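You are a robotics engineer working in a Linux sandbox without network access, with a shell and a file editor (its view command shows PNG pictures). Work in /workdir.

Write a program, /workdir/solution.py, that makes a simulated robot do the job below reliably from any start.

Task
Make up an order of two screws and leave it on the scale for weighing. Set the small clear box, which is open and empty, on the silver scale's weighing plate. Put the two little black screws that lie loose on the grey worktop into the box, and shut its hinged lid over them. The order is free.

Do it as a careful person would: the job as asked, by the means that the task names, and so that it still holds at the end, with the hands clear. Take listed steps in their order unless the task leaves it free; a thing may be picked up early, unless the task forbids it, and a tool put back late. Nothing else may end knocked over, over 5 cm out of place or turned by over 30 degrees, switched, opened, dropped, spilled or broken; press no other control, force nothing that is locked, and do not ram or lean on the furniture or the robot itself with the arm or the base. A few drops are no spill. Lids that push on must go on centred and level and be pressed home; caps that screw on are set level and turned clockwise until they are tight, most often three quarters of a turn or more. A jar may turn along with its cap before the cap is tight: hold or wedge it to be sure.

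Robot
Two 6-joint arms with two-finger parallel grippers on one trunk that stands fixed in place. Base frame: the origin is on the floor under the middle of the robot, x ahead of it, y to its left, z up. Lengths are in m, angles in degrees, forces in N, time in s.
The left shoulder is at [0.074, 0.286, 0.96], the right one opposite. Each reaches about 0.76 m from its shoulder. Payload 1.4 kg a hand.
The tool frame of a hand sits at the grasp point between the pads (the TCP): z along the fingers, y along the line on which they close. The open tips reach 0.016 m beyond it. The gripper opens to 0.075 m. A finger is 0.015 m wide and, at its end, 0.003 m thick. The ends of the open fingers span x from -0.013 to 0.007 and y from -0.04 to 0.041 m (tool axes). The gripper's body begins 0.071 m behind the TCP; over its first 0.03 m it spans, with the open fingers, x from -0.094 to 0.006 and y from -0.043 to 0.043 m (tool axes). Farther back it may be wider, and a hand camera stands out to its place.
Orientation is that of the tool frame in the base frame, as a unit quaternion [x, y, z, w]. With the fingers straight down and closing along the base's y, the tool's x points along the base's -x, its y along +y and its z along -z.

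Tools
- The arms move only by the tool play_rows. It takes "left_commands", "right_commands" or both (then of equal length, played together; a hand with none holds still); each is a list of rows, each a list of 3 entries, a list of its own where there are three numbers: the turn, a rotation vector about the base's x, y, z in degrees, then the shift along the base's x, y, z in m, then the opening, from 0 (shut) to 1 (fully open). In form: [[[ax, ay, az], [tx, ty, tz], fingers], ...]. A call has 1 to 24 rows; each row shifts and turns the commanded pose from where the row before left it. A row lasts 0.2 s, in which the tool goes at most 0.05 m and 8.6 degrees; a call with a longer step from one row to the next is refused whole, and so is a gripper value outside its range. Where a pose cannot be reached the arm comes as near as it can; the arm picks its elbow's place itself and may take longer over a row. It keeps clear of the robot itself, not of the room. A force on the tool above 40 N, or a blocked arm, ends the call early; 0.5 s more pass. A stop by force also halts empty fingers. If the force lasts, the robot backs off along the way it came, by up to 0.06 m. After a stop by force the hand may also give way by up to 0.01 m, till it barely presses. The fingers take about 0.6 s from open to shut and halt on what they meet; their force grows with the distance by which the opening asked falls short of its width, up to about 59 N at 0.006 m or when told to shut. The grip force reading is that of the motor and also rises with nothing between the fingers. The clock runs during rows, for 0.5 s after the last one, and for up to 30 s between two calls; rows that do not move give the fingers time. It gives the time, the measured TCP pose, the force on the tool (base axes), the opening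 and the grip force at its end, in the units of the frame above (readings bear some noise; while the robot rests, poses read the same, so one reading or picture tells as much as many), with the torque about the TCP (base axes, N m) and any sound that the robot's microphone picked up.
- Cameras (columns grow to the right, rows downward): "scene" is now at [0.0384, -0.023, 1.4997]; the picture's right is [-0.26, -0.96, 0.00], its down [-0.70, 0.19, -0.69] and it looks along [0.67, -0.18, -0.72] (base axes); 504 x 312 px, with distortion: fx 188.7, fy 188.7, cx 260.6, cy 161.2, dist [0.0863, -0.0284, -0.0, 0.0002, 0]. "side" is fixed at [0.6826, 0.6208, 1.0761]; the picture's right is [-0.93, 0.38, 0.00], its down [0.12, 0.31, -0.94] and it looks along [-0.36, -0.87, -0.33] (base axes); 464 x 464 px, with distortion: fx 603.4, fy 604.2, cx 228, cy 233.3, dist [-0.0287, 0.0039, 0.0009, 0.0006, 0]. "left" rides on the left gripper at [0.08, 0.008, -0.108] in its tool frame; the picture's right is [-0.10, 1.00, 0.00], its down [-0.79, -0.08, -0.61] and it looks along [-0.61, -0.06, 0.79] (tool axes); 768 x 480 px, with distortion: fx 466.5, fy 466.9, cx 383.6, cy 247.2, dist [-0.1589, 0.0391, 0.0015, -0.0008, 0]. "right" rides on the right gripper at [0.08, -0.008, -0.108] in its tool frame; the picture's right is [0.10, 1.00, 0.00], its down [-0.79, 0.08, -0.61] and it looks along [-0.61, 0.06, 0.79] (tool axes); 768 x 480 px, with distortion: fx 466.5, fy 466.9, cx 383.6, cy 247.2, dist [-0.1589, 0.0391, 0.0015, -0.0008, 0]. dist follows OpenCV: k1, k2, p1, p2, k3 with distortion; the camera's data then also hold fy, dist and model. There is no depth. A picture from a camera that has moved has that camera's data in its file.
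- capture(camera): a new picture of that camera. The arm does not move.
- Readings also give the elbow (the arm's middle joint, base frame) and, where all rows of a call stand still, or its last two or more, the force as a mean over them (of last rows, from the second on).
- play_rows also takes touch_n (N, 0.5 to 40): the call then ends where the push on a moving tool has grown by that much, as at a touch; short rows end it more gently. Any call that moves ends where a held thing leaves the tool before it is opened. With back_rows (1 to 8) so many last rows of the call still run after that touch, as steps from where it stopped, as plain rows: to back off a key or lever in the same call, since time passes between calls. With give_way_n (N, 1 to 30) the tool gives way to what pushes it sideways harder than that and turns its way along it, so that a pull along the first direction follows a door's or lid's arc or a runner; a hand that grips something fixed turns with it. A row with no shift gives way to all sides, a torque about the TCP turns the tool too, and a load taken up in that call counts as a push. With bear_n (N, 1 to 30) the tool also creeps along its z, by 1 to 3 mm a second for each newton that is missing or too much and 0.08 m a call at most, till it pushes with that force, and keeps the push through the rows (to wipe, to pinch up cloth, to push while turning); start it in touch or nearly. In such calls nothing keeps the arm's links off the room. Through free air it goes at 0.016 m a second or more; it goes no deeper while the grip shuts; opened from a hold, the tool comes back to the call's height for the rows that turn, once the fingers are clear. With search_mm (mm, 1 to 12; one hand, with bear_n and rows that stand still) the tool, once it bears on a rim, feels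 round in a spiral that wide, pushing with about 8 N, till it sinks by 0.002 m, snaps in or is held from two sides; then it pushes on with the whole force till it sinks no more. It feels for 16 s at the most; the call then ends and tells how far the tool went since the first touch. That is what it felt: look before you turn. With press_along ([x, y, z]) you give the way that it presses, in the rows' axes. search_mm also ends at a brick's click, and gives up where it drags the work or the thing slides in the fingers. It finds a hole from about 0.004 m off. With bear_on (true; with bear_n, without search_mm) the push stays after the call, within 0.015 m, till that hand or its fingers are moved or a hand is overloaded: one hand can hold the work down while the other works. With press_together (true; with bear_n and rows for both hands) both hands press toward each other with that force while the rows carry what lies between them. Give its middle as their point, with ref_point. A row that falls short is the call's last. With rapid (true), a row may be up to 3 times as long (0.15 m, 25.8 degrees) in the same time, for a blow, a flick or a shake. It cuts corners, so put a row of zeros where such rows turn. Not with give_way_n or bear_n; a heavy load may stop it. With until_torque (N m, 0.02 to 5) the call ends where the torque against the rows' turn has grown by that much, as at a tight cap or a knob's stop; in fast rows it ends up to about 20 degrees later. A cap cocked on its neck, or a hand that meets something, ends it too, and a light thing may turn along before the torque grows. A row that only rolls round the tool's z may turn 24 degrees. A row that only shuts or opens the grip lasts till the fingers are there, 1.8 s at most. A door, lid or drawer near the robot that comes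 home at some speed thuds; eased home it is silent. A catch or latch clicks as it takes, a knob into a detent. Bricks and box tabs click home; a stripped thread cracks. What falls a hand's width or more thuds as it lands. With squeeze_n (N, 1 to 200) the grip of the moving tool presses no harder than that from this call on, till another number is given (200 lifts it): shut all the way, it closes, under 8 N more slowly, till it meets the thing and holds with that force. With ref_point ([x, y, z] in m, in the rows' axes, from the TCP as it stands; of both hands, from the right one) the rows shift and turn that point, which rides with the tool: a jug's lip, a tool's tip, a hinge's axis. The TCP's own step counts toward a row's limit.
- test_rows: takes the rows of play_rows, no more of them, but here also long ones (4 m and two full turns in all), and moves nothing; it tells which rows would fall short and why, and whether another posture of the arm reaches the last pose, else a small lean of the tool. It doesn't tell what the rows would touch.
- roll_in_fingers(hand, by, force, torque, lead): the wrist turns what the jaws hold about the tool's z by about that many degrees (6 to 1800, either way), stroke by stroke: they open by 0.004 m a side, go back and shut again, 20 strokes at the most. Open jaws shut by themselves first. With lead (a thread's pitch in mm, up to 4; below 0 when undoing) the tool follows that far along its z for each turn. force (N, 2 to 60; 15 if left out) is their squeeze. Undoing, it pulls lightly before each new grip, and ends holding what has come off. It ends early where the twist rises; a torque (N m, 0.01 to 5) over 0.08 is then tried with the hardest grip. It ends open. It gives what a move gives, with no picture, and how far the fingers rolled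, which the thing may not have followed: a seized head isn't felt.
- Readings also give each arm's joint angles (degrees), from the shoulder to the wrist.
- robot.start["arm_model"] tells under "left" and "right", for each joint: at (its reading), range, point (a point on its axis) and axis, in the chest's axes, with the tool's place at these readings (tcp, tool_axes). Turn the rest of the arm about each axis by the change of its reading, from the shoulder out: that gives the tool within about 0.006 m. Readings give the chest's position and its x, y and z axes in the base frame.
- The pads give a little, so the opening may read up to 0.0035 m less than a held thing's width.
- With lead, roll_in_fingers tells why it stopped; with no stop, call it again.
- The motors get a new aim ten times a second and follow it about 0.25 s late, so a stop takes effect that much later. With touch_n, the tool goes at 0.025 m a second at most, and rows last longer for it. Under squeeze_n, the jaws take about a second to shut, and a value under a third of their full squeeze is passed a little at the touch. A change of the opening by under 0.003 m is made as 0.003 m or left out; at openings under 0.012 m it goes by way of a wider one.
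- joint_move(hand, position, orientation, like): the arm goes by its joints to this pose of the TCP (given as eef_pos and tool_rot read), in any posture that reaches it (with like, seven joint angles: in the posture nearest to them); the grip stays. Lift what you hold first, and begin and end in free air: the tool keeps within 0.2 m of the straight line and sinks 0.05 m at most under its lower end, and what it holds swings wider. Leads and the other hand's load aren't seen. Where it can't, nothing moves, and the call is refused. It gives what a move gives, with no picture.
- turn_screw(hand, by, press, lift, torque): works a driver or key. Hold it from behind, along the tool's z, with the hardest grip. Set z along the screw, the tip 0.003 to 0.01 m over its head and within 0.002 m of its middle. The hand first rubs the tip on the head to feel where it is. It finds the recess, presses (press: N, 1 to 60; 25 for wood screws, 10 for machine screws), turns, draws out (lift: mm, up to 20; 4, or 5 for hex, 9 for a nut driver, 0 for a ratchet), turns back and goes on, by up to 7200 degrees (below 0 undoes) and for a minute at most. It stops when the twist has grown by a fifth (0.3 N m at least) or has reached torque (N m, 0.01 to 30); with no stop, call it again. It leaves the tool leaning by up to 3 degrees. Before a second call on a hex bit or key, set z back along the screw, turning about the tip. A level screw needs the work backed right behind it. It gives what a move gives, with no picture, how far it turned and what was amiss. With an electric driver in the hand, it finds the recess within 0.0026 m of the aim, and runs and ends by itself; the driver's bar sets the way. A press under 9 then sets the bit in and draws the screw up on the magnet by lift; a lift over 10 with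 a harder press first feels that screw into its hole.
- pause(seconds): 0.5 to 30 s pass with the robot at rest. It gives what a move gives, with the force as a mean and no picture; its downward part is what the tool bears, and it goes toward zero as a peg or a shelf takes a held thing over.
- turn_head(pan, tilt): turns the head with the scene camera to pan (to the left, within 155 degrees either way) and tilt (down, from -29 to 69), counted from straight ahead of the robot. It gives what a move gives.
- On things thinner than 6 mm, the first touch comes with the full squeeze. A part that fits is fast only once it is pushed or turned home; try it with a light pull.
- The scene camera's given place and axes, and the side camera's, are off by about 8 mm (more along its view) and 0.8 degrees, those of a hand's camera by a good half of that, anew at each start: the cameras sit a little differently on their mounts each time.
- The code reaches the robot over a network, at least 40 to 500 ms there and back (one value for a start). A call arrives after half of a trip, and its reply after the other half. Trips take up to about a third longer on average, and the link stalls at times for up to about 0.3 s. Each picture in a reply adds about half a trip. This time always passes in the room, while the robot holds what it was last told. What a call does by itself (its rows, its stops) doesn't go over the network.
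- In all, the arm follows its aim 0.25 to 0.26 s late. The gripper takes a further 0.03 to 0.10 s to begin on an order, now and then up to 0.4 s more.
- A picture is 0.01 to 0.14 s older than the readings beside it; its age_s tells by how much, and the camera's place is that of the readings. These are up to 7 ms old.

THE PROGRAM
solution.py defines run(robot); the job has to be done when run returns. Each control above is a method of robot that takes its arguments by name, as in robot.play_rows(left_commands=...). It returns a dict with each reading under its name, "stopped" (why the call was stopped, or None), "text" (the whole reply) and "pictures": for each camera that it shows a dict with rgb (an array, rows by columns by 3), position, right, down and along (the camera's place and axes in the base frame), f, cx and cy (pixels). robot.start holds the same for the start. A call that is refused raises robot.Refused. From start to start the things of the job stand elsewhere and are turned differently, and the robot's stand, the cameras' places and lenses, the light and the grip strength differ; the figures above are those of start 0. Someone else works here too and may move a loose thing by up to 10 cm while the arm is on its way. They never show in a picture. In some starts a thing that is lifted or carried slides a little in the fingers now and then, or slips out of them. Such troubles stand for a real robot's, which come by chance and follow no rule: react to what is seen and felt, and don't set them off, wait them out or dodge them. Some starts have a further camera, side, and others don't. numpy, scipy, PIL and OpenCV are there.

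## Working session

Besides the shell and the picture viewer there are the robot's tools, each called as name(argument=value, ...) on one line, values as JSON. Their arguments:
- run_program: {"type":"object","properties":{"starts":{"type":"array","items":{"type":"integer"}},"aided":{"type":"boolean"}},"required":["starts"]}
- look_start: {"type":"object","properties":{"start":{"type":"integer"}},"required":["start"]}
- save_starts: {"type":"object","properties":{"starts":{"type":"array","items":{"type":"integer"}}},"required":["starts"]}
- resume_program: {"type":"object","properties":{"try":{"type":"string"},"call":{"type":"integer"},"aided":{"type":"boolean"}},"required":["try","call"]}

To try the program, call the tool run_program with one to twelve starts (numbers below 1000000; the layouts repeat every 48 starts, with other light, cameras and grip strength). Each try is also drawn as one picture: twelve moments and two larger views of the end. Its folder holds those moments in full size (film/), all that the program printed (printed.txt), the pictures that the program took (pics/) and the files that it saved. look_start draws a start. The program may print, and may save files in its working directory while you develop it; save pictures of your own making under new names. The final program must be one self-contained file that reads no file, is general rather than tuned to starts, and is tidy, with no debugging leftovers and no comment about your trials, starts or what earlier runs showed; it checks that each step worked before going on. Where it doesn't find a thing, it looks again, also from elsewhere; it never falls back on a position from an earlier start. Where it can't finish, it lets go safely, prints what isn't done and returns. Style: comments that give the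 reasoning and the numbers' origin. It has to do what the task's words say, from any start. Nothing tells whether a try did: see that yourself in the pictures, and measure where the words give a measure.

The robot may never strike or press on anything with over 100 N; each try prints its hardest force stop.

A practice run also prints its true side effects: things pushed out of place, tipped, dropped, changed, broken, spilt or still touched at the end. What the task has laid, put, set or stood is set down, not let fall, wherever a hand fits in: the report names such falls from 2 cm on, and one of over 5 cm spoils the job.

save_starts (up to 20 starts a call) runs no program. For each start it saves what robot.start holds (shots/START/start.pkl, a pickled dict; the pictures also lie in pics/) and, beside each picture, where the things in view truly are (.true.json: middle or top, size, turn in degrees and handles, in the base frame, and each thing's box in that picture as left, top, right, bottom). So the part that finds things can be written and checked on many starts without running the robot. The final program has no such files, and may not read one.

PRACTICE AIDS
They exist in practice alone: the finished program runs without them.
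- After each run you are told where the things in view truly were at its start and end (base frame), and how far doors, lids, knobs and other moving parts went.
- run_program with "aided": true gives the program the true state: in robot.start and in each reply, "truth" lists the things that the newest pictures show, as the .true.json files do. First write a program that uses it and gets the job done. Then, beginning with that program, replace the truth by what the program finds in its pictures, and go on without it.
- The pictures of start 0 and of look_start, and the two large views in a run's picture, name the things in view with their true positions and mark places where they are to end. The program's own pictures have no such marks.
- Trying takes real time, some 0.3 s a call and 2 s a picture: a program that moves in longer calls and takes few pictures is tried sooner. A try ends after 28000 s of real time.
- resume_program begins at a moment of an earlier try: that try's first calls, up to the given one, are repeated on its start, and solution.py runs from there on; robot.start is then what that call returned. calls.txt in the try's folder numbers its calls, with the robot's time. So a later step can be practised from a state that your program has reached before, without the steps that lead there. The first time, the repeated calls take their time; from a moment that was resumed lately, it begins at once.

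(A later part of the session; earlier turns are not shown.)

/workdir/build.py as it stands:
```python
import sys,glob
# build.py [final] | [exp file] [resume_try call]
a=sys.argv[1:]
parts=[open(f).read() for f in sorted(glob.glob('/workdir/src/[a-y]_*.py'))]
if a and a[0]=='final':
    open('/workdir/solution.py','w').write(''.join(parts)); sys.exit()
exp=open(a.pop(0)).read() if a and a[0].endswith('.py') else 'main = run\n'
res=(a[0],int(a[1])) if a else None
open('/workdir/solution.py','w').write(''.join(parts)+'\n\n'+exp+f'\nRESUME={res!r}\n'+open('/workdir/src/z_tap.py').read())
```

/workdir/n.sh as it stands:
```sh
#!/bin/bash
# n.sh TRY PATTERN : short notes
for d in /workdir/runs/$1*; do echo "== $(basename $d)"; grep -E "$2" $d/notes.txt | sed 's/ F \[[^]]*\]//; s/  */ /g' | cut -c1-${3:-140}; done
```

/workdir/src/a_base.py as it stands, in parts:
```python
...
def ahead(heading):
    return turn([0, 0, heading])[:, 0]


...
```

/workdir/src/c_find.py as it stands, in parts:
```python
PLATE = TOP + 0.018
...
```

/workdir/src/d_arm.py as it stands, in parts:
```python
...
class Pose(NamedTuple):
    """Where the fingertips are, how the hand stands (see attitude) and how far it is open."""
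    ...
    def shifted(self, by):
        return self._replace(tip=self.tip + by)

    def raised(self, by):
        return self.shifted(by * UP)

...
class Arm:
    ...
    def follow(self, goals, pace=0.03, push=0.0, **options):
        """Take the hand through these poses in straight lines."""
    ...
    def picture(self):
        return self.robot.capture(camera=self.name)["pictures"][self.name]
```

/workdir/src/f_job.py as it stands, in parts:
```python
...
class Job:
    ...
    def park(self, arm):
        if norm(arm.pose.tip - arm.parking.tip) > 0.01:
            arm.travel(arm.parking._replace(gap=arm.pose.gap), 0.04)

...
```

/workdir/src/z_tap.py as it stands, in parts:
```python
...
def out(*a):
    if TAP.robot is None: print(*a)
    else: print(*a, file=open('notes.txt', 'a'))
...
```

View /workdir/v/a.png

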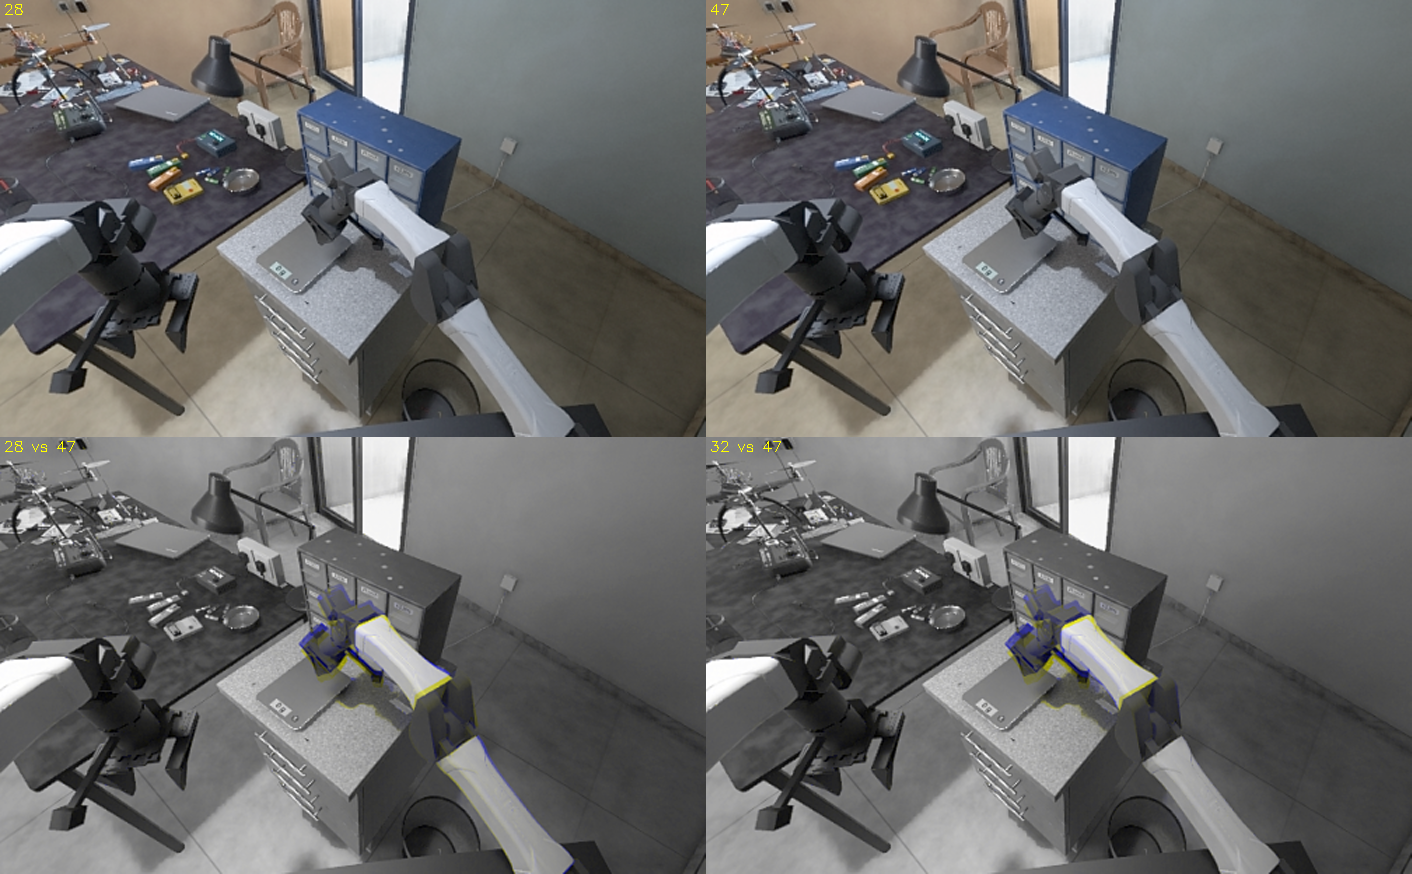

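```bash
cd /workdir && cat > exp/c4.py <<'EOF'
def main(robot):
    j = Job(robot); room = j.room
    g = lambda p: cv2.cvtColor(p['rgb'], cv2.COLOR_RGB2GRAY)
    def flow(a, b):
        pts = cv2.goodFeaturesToTrack(g(a)[:150], 80, 0.02, 10); q, st, _ = cv2.calcOpticalFlowPyrLK(g(a), g(b), pts, None, winSize=(41, 41), maxLevel=4)
        return np.median((q - pts)[st > 0], 0).round().astype(int).tolist()
    j.park(j.arms[1])
    for arm, b in ((j.arms[0], 36), (j.arms[1], -15)):
        for dist, lean, off in ((0.48, 30, 0), (0.56, 30, 0), (0.60, 45, 0), (0.635, 45, 0), (0.56, 45, 25), (0.62, 45, 25), (0.62, 45, -25)):
            base = Pose(np.r_[(arm.shoulder + dist * ahead(b))[:2], PLATE + 0.08], b + off, lean, gap=0.02)
            arm.follow([base.shifted(-0.04 * ahead(b))]); robot.pause(seconds=2); arm.follow([base], 0.015)
            r = arm.reply; a = arm.picture(); r2 = robot.pause(seconds=2); c = arm.picture()
            out('T', arm.name[0], dist, lean, off, r[arm.name + '_joint angles'], flow(a, c), (np.array(r2[arm.name + '_eef_pos']) - r[arm.name + '_eef_pos']) * 1000)
        j.park(arm)
EOF
python3 build.py exp/c4.py
```

```text
(no output)
```

run_program(starts=[66,93])

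```text
start 66: the program ran to its end; ended at 125 s after 87 calls; force stops 0; side effects: none; picture: runs/034_start66/film.png
truly, at the start (base frame, m): clear screw box middle [0.536, -0.184, 0.785], turned 41.0 degrees; kitchen scale pan top [0.617, 0.082, 0.798], turned -135.0 degrees; motor screw middle [0.451, 0.088, 0.783], turned 51.0 degrees; screw box top [0.536, -0.184, 0.784], turned 41.0 degrees; motor screw middle [0.644, 0.242, 0.783], turned 110.0 degrees; screw box lid middle [0.515, -0.159, 0.8], turned to 150.0 degrees (shut 0.0, open 150.0); kitchen scale tare button middle [0.504, 0.117, 0.799], slid to -0.0 (shut 0.0, open 0.002); kitchen scale middle [0.604, 0.095, 0.789], turned -135.0 degrees
truly, at the end (base frame, m): clear screw box middle [0.536, -0.184, 0.785], turned 41.0 degrees; kitchen scale pan top [0.617, 0.082, 0.798], turned -135.0 degrees; motor screw middle [0.451, 0.088, 0.783], turned 51.0 degrees; screw box top [0.536, -0.184, 0.784], turned 41.0 degrees; motor screw middle [0.644, 0.242, 0.783], turned 110.0 degrees; screw box lid middle [0.515, -0.159, 0.8], turned to 150.0 degrees (shut 0.0, open 150.0); kitchen scale tare button middle [0.504, 0.117, 0.799], slid to -0.0 (shut 0.0, open 0.002); top right parts cabinet drawer middle [0.657, -0.213, 1.015], slid to 0.0 (shut 0.0, open 0.125); middle right parts cabinet drawer middle [0.657, -0.213, 0.917], slid to 0.0 (shut 0.0, open 0.125); motor screw middle [0.638, -0.194, 0.795], turned -115.0 degrees; bottom right parts cabinet drawer middle [0.657, -0.213, 0.82], slid to 0.0 (shut 0.0, open 0.125); kitchen scale middle [0.604, 0.095, 0.789], turned -135.0 degrees
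truly, parts that move: screw box lid turns from 0 (shut) to 150 (open) degrees: 150 at the start, 150 to 150 on the way, 150 at the end; kitchen scale tare button slides from 0 (shut) to 2 (open) mm: -0 at the start, -0 to -0 on the way, -0 at the end; middle right parts cabinet drawer slides from 0 (shut) to 125 (open) mm: 0 at the start, 0 to 0 on the way, 0 at the end; bottom right parts cabinet drawer slides from 0 (shut) to 125 (open) mm: 0 at the start, 0 to 0 on the way, 0 at the end; top drawer slides from 0 (shut) to 365 (open) mm: 0 at the start, 0 to 0 on the way, 0 at the end; top right parts cabinet drawer slides from 0 (shut) to 125 (open) mm: 0 at the start, 0 to 0 on the way, 0 at the end; middle third parts cabinet drawer slides from 0 (shut) to 125 (open) mm: 0 at the start, 0 to 0 on the way, 0 at the end; bottom third parts cabinet drawer slides from 0 (shut) to 125 (open) mm: 0 at the start, 0 to 0 on the way, 0 at the end

start 93: the program ran to its end; ended at 143 s after 87 calls; force stops 0; side effects: none; picture: runs/034_start93/film.png
truly, at the start (base frame, m): clear screw box middle [0.534, -0.24, 0.785], turned 32.0 degrees; kitchen scale pan top [0.636, -0.057, 0.798], turned -135.0 degrees; motor screw middle [0.369, -0.122, 0.783], turned 6.0 degrees; screw box top [0.534, -0.24, 0.784], turned 32.0 degrees; motor screw middle [0.707, 0.19, 0.783], turned 55.0 degrees; screw box lid middle [0.517, -0.212, 0.8], turned to 150.0 degrees (shut 0.0, open 150.0); kitchen scale tare button middle [0.524, -0.022, 0.799], slid to -0.0 (shut 0.0, open 0.002); top right parts cabinet drawer middle [0.657, -0.283, 1.015], slid to 0.0 (shut 0.0, open 0.125); middle right parts cabinet drawer middle [0.657, -0.283, 0.917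], slid to 0.0 (shut 0.0, open 0.125); bottom right parts cabinet drawer middle [0.657, -0.283, 0.82], slid to 0.0 (shut 0.0, open 0.125); kitchen scale middle [0.624, -0.044, 0.789], turned -135.0 degrees; top third parts cabinet drawer middle [0.726, -0.215, 1.015], slid to 0.0 (shut 0.0, open 0.125); middle third parts cabinet drawer middle [0.726, -0.215, 0.917], slid to 0.0 (shut 0.0, open 0.125); bottom third parts cabinet drawer middle [0.726, -0.215, 0.82], slid to 0.0 (shut 0.0, open 0.125)
truly, at the end (base frame, m): clear screw box middle [0.534, -0.24, 0.785], turned 32.0 degrees; kitchen scale pan top [0.636, -0.057, 0.798], turned -135.0 degrees; motor screw middle [0.369, -0.122, 0.783], turned 6.0 degrees; screw box top [0.534, -0.24, 0.784], turned 32.0 degrees; motor screw middle [0.707, 0.19, 0.783], turned 55.0 degrees; screw box lid middle [0.517, -0.212, 0.8], turned to 150.0 degrees (shut 0.0, open 150.0); top right parts cabinet drawer middle [0.657, -0.283, 1.015], slid to 0.0 (shut 0.0, open 0.125); middle right parts cabinet drawer middle [0.657, -0.283, 0.917], slid to 0.0 (shut 0.0, open 0.125); motor screw middle [0.638, -0.264, 0.795], turned -115.0 degrees; bottom right parts cabinet drawer middle [0.657, -0.283, 0.82], slid to 0.0 (shut 0.0, open 0.125); kitchen scale tare button middle [0.524, -0.022, 0.799], slid to -0.0 (shut 0.0, open 0.002)
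truly, parts that move: screw box lid turns from 0 (shut) to 150 (open) degrees: 150 at the start, 150 to 150 on the way, 150 at the end; kitchen scale tare button slides from 0 (shut) to 2 (open) mm: -0 at the start, -0 to -0 on the way, -0 at the end; top right parts cabinet drawer slides from 0 (shut) to 125 (open) mm: 0 at the start, 0 to 0 on the way, 0 at the end; middle right parts cabinet drawer slides from 0 (shut) to 125 (open) mm: 0 at the start, 0 to 0 on the way, 0 at the end; bottom right parts cabinet drawer slides from 0 (shut) to 125 (open) mm: 0 at the start, 0 to 0 on the way, 0 at the end; top third parts cabinet drawer slides from 0 (shut) to 125 (open) mm: 0 at the start, 0 to 0 on the way, 0 at the end; middle third parts cabinet drawer slides from 0 (shut) to 125 (open) mm: 0 at the start, 0 to 0 on the way, 0 at the end; bottom third parts cabinet drawer slides from 0 (shut) to 125 (open) mm: 0 at the start, 0 to 0 on the way, 0 at the end
```

```bash
cd /workdir && ./n.sh 034 '^(T|#[0-9]+ !!)' 170
```

```text
== 034_start66
T r 0.48 30 0 [35.9, 29.6, 0.0, 89.3, 31.0, 89.9, -0.1] [0, 0] [-0.1 0.4 0.3]
T r 0.56 30 0 [35.8, 50.1, 0.0, 55.0, 45.0, 90.2, 0.3] [0, 0] [0.1 0.1 0.2]
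T r 0.6 45 0 [35.9, 45.6, 0.0, 69.7, 20.0, 90.0, 0.0] [0, -2] [0.5 0.1 0.9]
T r 0.635 45 0 [36.0, 56.3, 0.0, 50.3, 28.6, 89.9, 0.0] [0, 0] [ 0.1 -0.3 -0.5]
T r 0.56 45 25 [31.2, 38.9, 0.0, 80.3, 19.7, 69.5, -21.9] [0, -1] [0.1 0.2 0.3]
T r 0.62 45 25 [31.7, 54.6, 0.0, 53.0, 31.0, 69.7, -21.8] [0, -1] [0.2 0.3 0.5]
T r 0.62 45 -25 [40.2, 54.6, 0.0, 52.9, 31.3, 110.4, 21.6] [0, -1] [0.1 0.1 0.3]
T l 0.48 30 0 [14.9, 30.0, 0.0, 88.7, 31.3, 90.1, 0.2] [0, 0] [0.1 0. 0.2]
T l 0.56 30 0 [14.8, 50.4, 0.0, 54.3, 45.8, 90.0, -0.1] [0, 0] [-0.1 -1. 0.1]
T l 0.6 45 0 [15.1, 45.3, 0.0, 70.5, 19.4, 90.2, 0.0] [0, 0] [ 0.2 -0.1 0.2]
T l 0.635 45 0 [15.1, 56.1, 0.0, 50.9, 28.5, 90.0, 0.1] [0, 0] [ 0.2 -0.2 0.4]
T l 0.56 45 25 [19.7, 39.0, 0.0, 80.4, 19.4, 110.2, 21.8] [0, 0] [0.1 0.1 0.2]
T l 0.62 45 25 [19.3, 54.6, 0.0, 52.4, 31.7, 110.2, 21.8] [0, 0] [0.1 0.1 0.2]
T l 0.62 45 -25 [10.8, 54.7, 0.0, 52.4, 31.9, 69.9, -21.6] [0, -1] [ 0.9 -0.4 1. ]
== 034_start93
T r 0.48 30 0 [35.9, 29.7, 0.0, 89.0, 31.3, 89.9, -0.2] [0, 0] [0.1 0.2 0.2]
T r 0.56 30 0 [36.0, 50.5, 0.0, 53.8, 45.7, 90.2, -0.2] [0, 0] [ 0.5 -0.2 0.1]
T r 0.6 45 0 [36.0, 45.3, 0.0, 70.5, 19.3, 90.0, 0.0] [0, 0] [0.2 0.1 0.3]
T r 0.635 45 0 [36.0, 55.9, 0.0, 50.9, 28.5, 90.0, -0.1] [0, 0] [0.1 0.2 0.5]
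T r 0.56 45 25 [31.1, 38.4, 0.0, 81.2, 19.1, 69.3, -22.1] [0, 0] [0.1 0.2 0.3]
T r 0.62 45 25 [31.8, 54.5, 0.0, 52.8, 31.4, 69.7, -21.8] [0, 0] [0. 0.2 0.2]
T r 0.62 45 -25 [40.3, 54.8, 0.0, 52.1, 32.1, 110.3, 21.8] [0, 0] [0.1 0.1 0.2]
T l 0.48 30 0 [15.1, 30.0, 0.0, 88.6, 31.6, 89.9, -0.1] [0, 0] [ 0.2 -0.1 0.2]
T l 0.56 30 0 [15.2, 50.2, 0.0, 54.5, 45.6, 89.9, 0.0] [0, 0] [ 0.1 -0.2 0.2]
T l 0.6 45 0 [15.1, 44.9, 0.0, 71.2, 18.7, 90.0, 0.0] [0, 0] [0.2 0. 0.3]
T l 0.635 45 0 [15.2, 55.7, 0.0, 51.5, 28.0, 90.0, -0.2] [0, 0] [ 0.1 -0.1 0.2]
T l 0.56 45 25 [19.8, 38.7, 0.0, 80.9, 19.6, 110.6, 22.2] [0, 0] [ 0.7 -0.3 0.8]
T l 0.62 45 25 [19.1, 54.7, 0.0, 52.6, 31.6, 110.3, 21.7] [0, 0] [0.2 0. 0.4]
T l 0.62 45 -25 [10.6, 55.4, 0.0, 51.2, 32.5, 69.7, -21.4] [0, 0] [0. 0. 0.1]
```

```bash
cd /workdir && sed -i 's/for dist, lean, off in .*/for dist, lean, off in ((0.57, 30, 0), (0.58, 30, 0), (0.59, 30, 0), (0.645, 45, 0), (0.655, 45, 0), (0.662, 45, 0), (0.63, 45, 25), (0.64, 45, 25), (0.65, 45, 25)):/; s/(j.arms\[0\], 36)/(j.arms[0], 38)/' exp/c4.py && python3 build.py exp/c4.py
```

```text
(no output)
```

run_program(starts=[66,93])

```text
start 66: the program ran to its end; ended at 155 s after 112 calls; force stops 0; side effects: none; picture: runs/035_start66/film.png
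truly, at the start (base frame, m): clear screw box middle [0.536, -0.184, 0.785], turned 41.0 degrees; kitchen scale pan top [0.617, 0.082, 0.798], turned -135.0 degrees; motor screw middle [0.451, 0.088, 0.783], turned 51.0 degrees; screw box top [0.536, -0.184, 0.784], turned 41.0 degrees; motor screw middle [0.644, 0.242, 0.783], turned 110.0 degrees; screw box lid middle [0.515, -0.159, 0.8], turned to 150.0 degrees (shut 0.0, open 150.0); kitchen scale tare button middle [0.504, 0.117, 0.799], slid to -0.0 (shut 0.0, open 0.002); kitchen scale middle [0.604, 0.095, 0.789], turned -135.0 degrees
truly, at the end (base frame, m): clear screw box middle [0.536, -0.184, 0.785], turned 41.0 degrees; kitchen scale pan top [0.617, 0.082, 0.798], turned -135.0 degrees; motor screw middle [0.451, 0.088, 0.783], turned 51.0 degrees; screw box top [0.536, -0.184, 0.784], turned 41.0 degrees; motor screw middle [0.644, 0.242, 0.783], turned 110.0 degrees; screw box lid middle [0.515, -0.159, 0.8], turned to 150.0 degrees (shut 0.0, open 150.0); kitchen scale tare button middle [0.504, 0.117, 0.799], slid to -0.0 (shut 0.0, open 0.002); top right parts cabinet drawer middle [0.657, -0.213, 1.015], slid to 0.0 (shut 0.0, open 0.125); middle right parts cabinet drawer middle [0.657, -0.213, 0.917], slid to 0.0 (shut 0.0, open 0.125); bottom right parts cabinet drawer middle [0.657, -0.213, 0.82], slid to 0.0 (shut 0.0, open 0.125); kitchen scale middle [0.604, 0.095, 0.789], turned -135.0 degrees
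truly, parts that move: screw box lid turns from 0 (shut) to 150 (open) degrees: 150 at the start, 150 to 150 on the way, 150 at the end; kitchen scale tare button slides from 0 (shut) to 2 (open) mm: -0 at the start, -0 to -0 on the way, -0 at the end; top drawer slides from 0 (shut) to 365 (open) mm: 0 at the start, 0 to 0 on the way, 0 at the end; middle right parts cabinet drawer slides from 0 (shut) to 125 (open) mm: 0 at the start, 0 to 0 on the way, 0 at the end; middle third parts cabinet drawer slides from 0 (shut) to 125 (open) mm: 0 at the start, 0 to 0 on the way, 0 at the end; bottom right parts cabinet drawer slides from 0 (shut) to 125 (open) mm: 0 at the start, 0 to 0 on the way, 0 at the end; bottom third parts cabinet drawer slides from 0 (shut) to 125 (open) mm: 0 at the start, 0 to 0 on the way, 0 at the end; top right parts cabinet drawer slides from 0 (shut) to 125 (open) mm: 0 at the start, 0 to 0 on the way, 0 at the end

start 93: the program ran to its end; ended at 180 s after 112 calls; force stops 0; side effects: none; picture: runs/035_start93/film.png
truly, at the start (base frame, m): clear screw box middle [0.534, -0.24, 0.785], turned 32.0 degrees; kitchen scale pan top [0.636, -0.057, 0.798], turned -135.0 degrees; motor screw middle [0.369, -0.122, 0.783], turned 6.0 degrees; screw box top [0.534, -0.24, 0.784], turned 32.0 degrees; motor screw middle [0.707, 0.19, 0.783], turned 55.0 degrees; screw box lid middle [0.517, -0.212, 0.8], turned to 150.0 degrees (shut 0.0, open 150.0); kitchen scale tare button middle [0.524, -0.022, 0.799], slid to -0.0 (shut 0.0, open 0.002); top right parts cabinet drawer middle [0.657, -0.283, 1.015], slid to 0.0 (shut 0.0, open 0.125); middle right parts cabinet drawer middle [0.657, -0.283, 0.917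], slid to 0.0 (shut 0.0, open 0.125); bottom right parts cabinet drawer middle [0.657, -0.283, 0.82], slid to 0.0 (shut 0.0, open 0.125); kitchen scale middle [0.624, -0.044, 0.789], turned -135.0 degrees; top third parts cabinet drawer middle [0.726, -0.215, 1.015], slid to 0.0 (shut 0.0, open 0.125); middle third parts cabinet drawer middle [0.726, -0.215, 0.917], slid to 0.0 (shut 0.0, open 0.125); bottom third parts cabinet drawer middle [0.726, -0.215, 0.82], slid to 0.0 (shut 0.0, open 0.125)
truly, at the end (base frame, m): clear screw box middle [0.534, -0.24, 0.785], turned 32.0 degrees; kitchen scale pan top [0.636, -0.057, 0.798], turned -135.0 degrees; motor screw middle [0.369, -0.122, 0.783], turned 6.0 degrees; screw box top [0.534, -0.24, 0.784], turned 32.0 degrees; motor screw middle [0.707, 0.19, 0.783], turned 55.0 degrees; screw box lid middle [0.517, -0.212, 0.8], turned to 150.0 degrees (shut 0.0, open 150.0); top right parts cabinet drawer middle [0.657, -0.283, 1.015], slid to 0.0 (shut 0.0, open 0.125); middle right parts cabinet drawer middle [0.657, -0.283, 0.917], slid to 0.0 (shut 0.0, open 0.125); bottom right parts cabinet drawer middle [0.657, -0.283, 0.82], slid to 0.0 (shut 0.0, open 0.125); kitchen scale tare button middle [0.524, -0.022, 0.799], slid to -0.0 (shut 0.0, open 0.002)
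truly, parts that move: screw box lid turns from 0 (shut) to 150 (open) degrees: 150 at the start, 150 to 150 on the way, 150 at the end; kitchen scale tare button slides from 0 (shut) to 2 (open) mm: -0 at the start, -0 to -0 on the way, -0 at the end; top right parts cabinet drawer slides from 0 (shut) to 125 (open) mm: 0 at the start, 0 to 0 on the way, 0 at the end; middle right parts cabinet drawer slides from 0 (shut) to 125 (open) mm: 0 at the start, 0 to 0 on the way, 0 at the end; bottom right parts cabinet drawer slides from 0 (shut) to 125 (open) mm: 0 at the start, 0 to 0 on the way, 0 at the end; top third parts cabinet drawer slides from 0 (shut) to 125 (open) mm: 0 at the start, 0 to 0 on the way, 0 at the end; middle third parts cabinet drawer slides from 0 (shut) to 125 (open) mm: 0 at the start, 0 to 0 on the way, 0 at the end; bottom third parts cabinet drawer slides from 0 (shut) to 125 (open) mm: 0 at the start, 0 to 0 on the way, 0 at the end
```

```bash
cd /workdir && ./n.sh 035 '^(T|#[0-9]+ !!)' 170
```

```text
== 035_start66
T r 0.57 30 0 [37.9, 53.5, 0.0, 48.9, 47.6, 89.8, -0.1] [0, 0] [0. 0.2 0.2]
T r 0.58 30 0 [37.9, 57.5, 0.0, 42.2, 50.6, 90.0, -0.1] [1, -9] [0. 0.1 0.7]
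T r 0.59 30 0 [37.9, 64.5, 0.0, 27.4, 57.7, 90.0, 0.0] [3, -53] [-1.1 -1.1 0.6]
T r 0.645 45 0 [37.9, 60.5, 0.0, 43.4, 32.4, 90.1, -0.1] [1, -8] [0.3 0. 0.8]
T r 0.655 45 0 [38.0, 64.2, 0.0, 35.3, 34.9, 89.8, -0.2] [6, -38] [-1.7 -1.2 -3.2]
T r 0.662 45 0 [38.0, 69.1, 0.0, 26.0, 39.8, 90.0, 0.0] [1, -50] [-1. -0.2 1.2]
T r 0.63 45 25 [33.8, 58.8, 0.0, 45.1, 35.7, 70.0, -21.6] [0, -2] [0.1 0.3 0.5]
T r 0.64 45 25 [34.0, 63.6, 0.0, 35.5, 39.7, 69.8, -21.4] [8, -26] [-1.2 -0.8 -1.7]
T r 0.65 45 25 [33.9, 69.8, 0.0, 23.4, 45.3, 69.8, -21.5] [-2, -17] [ -7.2 -4.7 -15.7]
T l 0.57 30 0 [15.0, 54.3, 0.0, 47.0, 48.8, 89.9, 0.1] [0, 0] [ 0.1 -0.2 0.3]
T l 0.58 30 0 [15.1, 59.1, 0.0, 38.3, 52.8, 90.2, -0.1] [0, 0] [0.1 0. 0.2]
T l 0.59 30 0 [15.1, 64.0, 0.0, 29.2, 56.9, 90.0, 0.2] [-1, -7] [ 0.3 0.8 -0.7]
T l 0.645 45 0 [14.9, 59.0, 0.0, 45.6, 30.6, 90.0, -0.1] [0, 0] [ 0.1 -0.1 0.3]
T l 0.655 45 0 [14.9, 64.7, 0.0, 34.8, 35.7, 89.8, 0.0] [0, -2] [ 0.3 -0.4 0.6]
T l 0.662 45 0 [15.1, 68.8, 0.0, 25.8, 40.0, 90.1, 0.1] [-3, -25] [-0.8 0.3 -0.9]
T l 0.63 45 25 [19.2, 58.8, 0.0, 44.9, 35.6, 110.3, 21.7] [0, 0] [ 0.1 -0.3 0.3]
T l 0.64 45 25 [19.1, 64.1, 0.0, 34.8, 40.4, 109.9, 21.5] [1, -4] [ 1. -0.5 1.7]
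T l 0.65 45 25 [19.1, 71.1, 0.0, 20.5, 46.4, 110.2, 21.4] [3, -29] [-3.1 1.2 -4.7]
== 035_start93
T r 0.57 30 0 [37.9, 53.1, 0.0, 49.5, 47.4, 90.1, -0.2] [0, 0] [0.1 0. 0.2]
T r 0.58 30 0 [37.9, 58.7, 0.0, 39.4, 52.3, 89.9, -0.1] [0, 0] [0.1 0.1 0.2]
T r 0.59 30 0 [38.0, 64.3, 0.0, 28.5, 57.4, 89.9, 0.0] [0, 0] [0.1 0.1 0.1]
T r 0.645 45 0 [38.0, 59.8, 0.0, 43.7, 31.6, 89.8, 0.0] [0, 0] [0.2 0.1 0.4]
T r 0.655 45 0 [38.1, 64.2, 0.0, 35.2, 35.9, 90.1, 0.0] [0, 0] [0.3 0.1 0.6]
T r 0.662 45 0 [38.0, 68.1, 0.0, 27.7, 39.1, 90.0, 0.0] [0, -3] [0.7 0.8 1.2]
T r 0.63 45 25 [34.0, 58.4, 0.0, 45.6, 34.8, 69.8, -21.5] [0, 0] [0.1 0.1 0.4]
T r 0.64 45 25 [33.9, 63.9, 0.0, 35.3, 39.6, 69.8, -21.5] [0, 0] [0.1 0.4 0.4]
T r 0.65 45 25 [34.0, 72.2, 0.0, 18.2, 48.3, 70.3, -21.3] [0, 0] [-0.1 0.1 0.1]
T l 0.57 30 0 [15.0, 54.0, 0.0, 47.3, 48.9, 89.9, -0.1] [0, 0] [ 0. -0.2 0.2]
T l 0.58 30 0 [15.1, 59.5, 0.0, 38.2, 53.6, 90.2, 0.0] [3, 27] [ 2. -0.5 2.6]
T l 0.59 30 0 [15.1, 64.6, 0.0, 27.9, 58.5, 89.6, -0.2] [14, 82] [ -1.2 0.5 -18.8]
T l 0.645 45 0 [15.1, 59.1, 0.0, 44.3, 31.3, 90.0, 0.1] [0, 1] [ 1.4 -0.8 3.2]
T l 0.655 45 0 [15.1, 65.5, 0.0, 34.6, 36.6, 90.0, -0.1] [0, 47] [ 0.8 -0.2 -0.8]
T l 0.662 45 0 [15.1, 70.0, 0.0, 24.4, 42.0, 89.9, 0.0] [0, 69] [ -0.5 0.1 -11.6]
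T l 0.63 45 25 [19.3, 58.2, 0.0, 43.5, 36.2, 110.3, 21.7] [0, 0] [ 0.1 0.4 -0.1]
T l 0.64 45 25 [19.2, 64.1, 0.0, 33.9, 41.4, 110.3, 21.7] [-6, 24] [ 0.3 0.3 -1.3]
T l 0.65 45 25 [19.0, 69.1, 0.0, 24.2, 46.4, 110.2, 21.5] [-8, 68] [ 0.3 0.1 -12.4]
```

```bash
cd /workdir && cat > exp/c5.py <<'EOF'
def main(robot):
    j = Job(robot); room = j.room
    g = lambda p: cv2.cvtColor(p['rgb'], cv2.COLOR_RGB2GRAY)
    def flow(a, b):
        pts = cv2.goodFeaturesToTrack(g(a)[:150], 80, 0.02, 10); q, st, _ = cv2.calcOpticalFlowPyrLK(g(a), g(b), pts, None, winSize=(41, 41), maxLevel=4)
        return np.median((q - pts)[st > 0], 0).round().astype(int).tolist()
    j.park(j.arms[1])
    arm, b = (j.arms[0], 38) if abs(robot.start['head pan, tilt'][0] + 5.4) < 0.2 else (j.arms[1], -15)
    def probe(tag):
        r = arm.reply; a = arm.picture(); r1 = robot.pause(seconds=0.5); a1 = arm.picture(); r2 = robot.pause(seconds=3); c = arm.picture(); arm.reply = r2
        d = lambda r: (np.array(r2[arm.name + '_eef_pos']) - r[arm.name + '_eef_pos']) * 1000
        out('T', arm.name[0], tag, r[arm.name + '_joint angles'][3], flow(a, c), flow(a1, c), d(r), d(r1))
    for dist in (0.650, 0.659):
        base = Pose(np.r_[(arm.shoulder + dist * ahead(b))[:2], PLATE + 0.08], b, 45, gap=0.02)
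        for pace in (0.006, 0.002):
            arm.follow([base.shifted(-0.03 * ahead(b))]); probe(f'{dist} in'); arm.follow([base], pace); probe(f'{dist} out {pace}')
        arm.follow([base.raised(0.006), base.raised(-0.002)], 0.003); probe('hop')
        arm.follow([base.raised(0.006), base.raised(-0.002)], 0.003); probe('hop')
        arm.follow([base.raised(0.03)], 0.012); probe('up')
        arm.follow([base], 0.008); probe('down')
EOF
python3 build.py exp/c5.py
```

```text
(no output)
```

run_program(starts=[66,93])

```text
start 66: the program ran to its end; ended at 116 s after 97 calls; force stops 0; side effects: none; picture: runs/036_start66/film.png
truly, at the start (base frame, m): clear screw box middle [0.536, -0.184, 0.785], turned 41.0 degrees; kitchen scale pan top [0.617, 0.082, 0.798], turned -135.0 degrees; motor screw middle [0.451, 0.088, 0.783], turned 51.0 degrees; screw box top [0.536, -0.184, 0.784], turned 41.0 degrees; motor screw middle [0.644, 0.242, 0.783], turned 110.0 degrees; screw box lid middle [0.515, -0.159, 0.8], turned to 150.0 degrees (shut 0.0, open 150.0); kitchen scale tare button middle [0.504, 0.117, 0.799], slid to -0.0 (shut 0.0, open 0.002); kitchen scale middle [0.604, 0.095, 0.789], turned -135.0 degrees
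truly, at the end (base frame, m): clear screw box middle [0.536, -0.184, 0.785], turned 41.0 degrees; kitchen scale pan top [0.617, 0.082, 0.798], turned -135.0 degrees; motor screw middle [0.451, 0.088, 0.783], turned 51.0 degrees; screw box top [0.536, -0.184, 0.784], turned 41.0 degrees; motor screw middle [0.644, 0.242, 0.783], turned 110.0 degrees; screw box lid middle [0.515, -0.159, 0.8], turned to 150.0 degrees (shut 0.0, open 150.0); kitchen scale middle [0.604, 0.095, 0.789], turned -135.0 degrees; kitchen scale tare button middle [0.504, 0.117, 0.799], slid to -0.0 (shut 0.0, open 0.002); top drawer middle [0.616, 0.035, 0.668], slid to 0.0 (shut 0.0, open 0.365); small servo middle [0.78, -0.064, 0.806], turned -125.0 degrees; small servo middle [0.712, -0.132, 0.806], turned -125.0 degrees; middle second parts cabinet drawer middle [0.795, -0.075, 0.917], slid to 0.0 (shut 0.0, open 0.125); middle third parts cabinet drawer middle [0.726, -0.144, 0.917], slid to 0.0 (shut 0.0, open 0.125); motor screw middle [0.844, 0.012, 0.892], turned -115.0 degrees; bottom second parts cabinet drawer middle [0.795, -0.075, 0.82], slid to 0.0 (shut 0.0, open 0.125); bottom third parts cabinet drawer middle [0.726, -0.144, 0.82], slid to 0.0 (shut 0.0, open 0.125)
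truly, parts that move: screw box lid turns from 0 (shut) to 150 (open) degrees: 150 at the start, 150 to 150 on the way, 150 at the end; kitchen scale tare button slides from 0 (shut) to 2 (open) mm: -0 at the start, -0 to -0 on the way, -0 at the end; top drawer slides from 0 (shut) to 365 (open) mm: 0 at the start, 0 to 0 on the way, 0 at the end; middle third parts cabinet drawer slides from 0 (shut) to 125 (open) mm: 0 at the start, 0 to 0 on the way, 0 at the end; bottom third parts cabinet drawer slides from 0 (shut) to 125 (open) mm: 0 at the start, 0 to 0 on the way, 0 at the end; middle second parts cabinet drawer slides from 0 (shut) to 125 (open) mm: 0 at the start, 0 to 0 on the way, 0 at the end; bottom second parts cabinet drawer slides from 0 (shut) to 125 (open) mm: 0 at the start, 0 to 0 on the way, 0 at the end; middle right parts cabinet drawer slides from 0 (shut) to 125 (open) mm: 0 at the start, 0 to 0 on the way, 0 at the end

start 93: the program ran to its end; ended at 136 s after 97 calls; force stops 0; side effects: none; picture: runs/036_start93/film.png
truly, at the start (base frame, m): clear screw box middle [0.534, -0.24, 0.785], turned 32.0 degrees; kitchen scale pan top [0.636, -0.057, 0.798], turned -135.0 degrees; motor screw middle [0.369, -0.122, 0.783], turned 6.0 degrees; screw box top [0.534, -0.24, 0.784], turned 32.0 degrees; motor screw middle [0.707, 0.19, 0.783], turned 55.0 degrees; screw box lid middle [0.517, -0.212, 0.8], turned to 150.0 degrees (shut 0.0, open 150.0); kitchen scale tare button middle [0.524, -0.022, 0.799], slid to -0.0 (shut 0.0, open 0.002); top right parts cabinet drawer middle [0.657, -0.283, 1.015], slid to 0.0 (shut 0.0, open 0.125); middle right parts cabinet drawer middle [0.657, -0.283, 0.917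], slid to 0.0 (shut 0.0, open 0.125); bottom right parts cabinet drawer middle [0.657, -0.283, 0.82], slid to 0.0 (shut 0.0, open 0.125); kitchen scale middle [0.624, -0.044, 0.789], turned -135.0 degrees; top third parts cabinet drawer middle [0.726, -0.215, 1.015], slid to 0.0 (shut 0.0, open 0.125); middle third parts cabinet drawer middle [0.726, -0.215, 0.917], slid to 0.0 (shut 0.0, open 0.125); bottom third parts cabinet drawer middle [0.726, -0.215, 0.82], slid to 0.0 (shut 0.0, open 0.125)
truly, at the end (base frame, m): clear screw box middle [0.534, -0.24, 0.785], turned 32.0 degrees; kitchen scale pan top [0.636, -0.057, 0.798], turned -135.0 degrees; motor screw middle [0.369, -0.122, 0.783], turned 6.0 degrees; screw box top [0.534, -0.24, 0.784], turned 32.0 degrees; motor screw middle [0.707, 0.19, 0.783], turned 55.0 degrees; screw box lid middle [0.517, -0.212, 0.8], turned to 150.0 degrees (shut 0.0, open 150.0); kitchen scale middle [0.624, -0.044, 0.789], turned -135.0 degrees; kitchen scale tare button middle [0.524, -0.022, 0.799], slid to -0.0 (shut 0.0, open 0.002); motor screw middle [0.844, -0.059, 0.892], turned -115.0 degrees; small servo middle [0.849, -0.066, 0.806], turned -125.0 degrees; middle left parts cabinet drawer middle [0.863, -0.078, 0.917], slid to 0.0 (shut 0.0, open 0.125); top drawer middle [0.616, -0.036, 0.668], slid to 0.0 (shut 0.0, open 0.365); bottom left parts cabinet drawer middle [0.863, -0.078, 0.82], slid to 0.0 (shut 0.0, open 0.125); small servo middle [0.78, -0.135, 0.806], turned -125.0 degrees; middle second parts cabinet drawer middle [0.795, -0.146, 0.917], slid to 0.0 (shut 0.0, open 0.125); top left parts cabinet drawer middle [0.863, -0.078, 1.015], slid to 0.0 (shut 0.0, open 0.125)
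truly, parts that move: screw box lid turns from 0 (shut) to 150 (open) degrees: 150 at the start, 150 to 150 on the way, 150 at the end; kitchen scale tare button slides from 0 (shut) to 2 (open) mm: -0 at the start, -0 to -0 on the way, -0 at the end; top right parts cabinet drawer slides from 0 (shut) to 125 (open) mm: 0 at the start, 0 to 0 on the way, 0 at the end; middle right parts cabinet drawer slides from 0 (shut) to 125 (open) mm: 0 at the start, 0 to 0 on the way, 0 at the end; bottom right parts cabinet drawer slides from 0 (shut) to 125 (open) mm: 0 at the start, 0 to 0 on the way, 0 at the end; top third parts cabinet drawer slides from 0 (shut) to 125 (open) mm: 0 at the start, 0 to 0 on the way, 0 at the end; middle third parts cabinet drawer slides from 0 (shut) to 125 (open) mm: 0 at the start, 0 to 0 on the way, 0 at the end; bottom third parts cabinet drawer slides from 0 (shut) to 125 (open) mm: 0 at the start, 0 to 0 on the way, 0 at the end
```

```bash
cd /workdir && ./n.sh 036 '^(T|#[0-9]+ !!)' 170
```

```text
== 036_start66
T r 0.65 in 61.6 [0, -1] [0, 0] [0.1 0.3 0.4] [0. 0.2 0. ]
T r 0.65 out 0.006 41.3 [-1, 0] [-1, 0] [-0.1 0.3 0.2] [-0.1 0.2 0. ]
T r 0.65 in 60.6 [-4, 21] [-1, 1] [-1.7 -1. -3. ] [-0.2 0. -0.2]
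T r 0.65 out 0.002 40.6 [0, 0] [0, 0] [0.2 0.1 0.2] [0.1 0.1 0. ]
T r hop 41.1 [-1, 0] [0, 0] [-0.3 0.2 0. ] [-0.2 0.1 0. ]
T r hop 41.6 [0, 0] [0, 0] [ 0. -0.1 0. ] [ 0. -0.1 0.1]
T r up 29.4 [3, -38] [0, 0] [-0.1 -0.5 -0.7] [0. 0.1 0.1]
T r down 39.5 [-2, 20] [0, 0] [-1.2 -0.9 -3.3] [ 0. -0.1 -0.1]
T r 0.659 in 54.6 [-3, 20] [0, 0] [-0.6 -0.5 -2.3] [-0.1 -0.2 -0.1]
T r 0.659 out 0.006 28.6 [-1, -56] [0, 0] [-0.4 -0.3 0.5] [0.1 0.1 0. ]
T r 0.659 in 55.4 [36, 39] [-8, 51] [-0.9 -0.6 -7.9] [-1.3 -1.1 -2.9]
T r 0.659 out 0.002 29.1 [0, -2] [0, 6] [1. 0.9 1.4] [ 0.1 0. -1.6]
T r hop 30.4 [0, -1] [0, 0] [ 0.6 -0.3 0.5] [0. 0.1 0.1]
T r hop 29.7 [0, 4] [0, 0] [-0.6 -0.2 -1. ] [-0.1 0. 0.1]
T r up 14.5 [2, -29] [-1, 21] [ 3.8 2.7 22.3] [-1. -0.7 -2.8]
T r down 29.7 [8, -56] [0, 0] [0.5 1.8 3.1] [0.1 0.1 0.1]
== 036_start93
T l 0.65 in 60.4 [1, -1] [0, 0] [ 0.6 -0.4 0. ] [ 0.2 -0.1 0. ]
T l 0.65 out 0.006 39.5 [0, 2] [0, 2] [-0.1 0.1 -0.3] [ 0. 0.1 -0.3]
T l 0.65 in 61.3 [2, -18] [0, -6] [-2. 0.9 -1.3] [0.9 0.2 3.3]
T l 0.65 out 0.002 40.7 [0, 0] [0, 0] [ 0.2 -0.2 -0.2] [ 0. -0.1 0. ]
T l hop 40.8 [0, 0] [0, 0] [ 0. 0. -0.1] [ 0. 0. -0.1]
T l hop 41.6 [0, 0] [0, 0] [0.1 0. 0.3] [ 0. -0.1 0.2]
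T l up 26.9 [1, 54] [0, 0] [ 0.7 -0.5 -0.7] [0. 0. 0.1]
T l down 40.2 [2, -56] [0, 0] [-1.2 0.2 6.1] [ 0.2 -0.1 0. ]
T l 0.659 in 56.5 [0, -2] [0, -1] [ 3.2 -1.7 6.5] [-0.1 -0.1 0.7]
T l 0.659 out 0.006 29.6 [0, 43] [0, 0] [-0.5 0.4 -1.8] [-0.1 0. -0.2]
T l 0.659 in 54.4 [8, -58] [0, 0] [-2.2 0.9 7.2] [ 0.3 -0.1 0.1]
T l 0.659 out 0.002 29.3 [0, 4] [0, 1] [-0.8 -0.1 -1.6] [-0.1 0. -0.5]
T l hop 30.6 [0, -1] [0, 0] [ 0.2 -0.1 0.7] [0.2 0. 0.4]
T l hop 32.0 [0, -1] [0, 0] [0.1 0. 0.1] [0. 0. 0.1]
T l up 15.9 [0, -7] [0, 0] [-2. 0.8 -6.8] [0.1 0. 0. ]
T l down 28.5 [0, 53] [0, 0] [0.7 0.4 0.6] [-0.1 0. -0.2]
```

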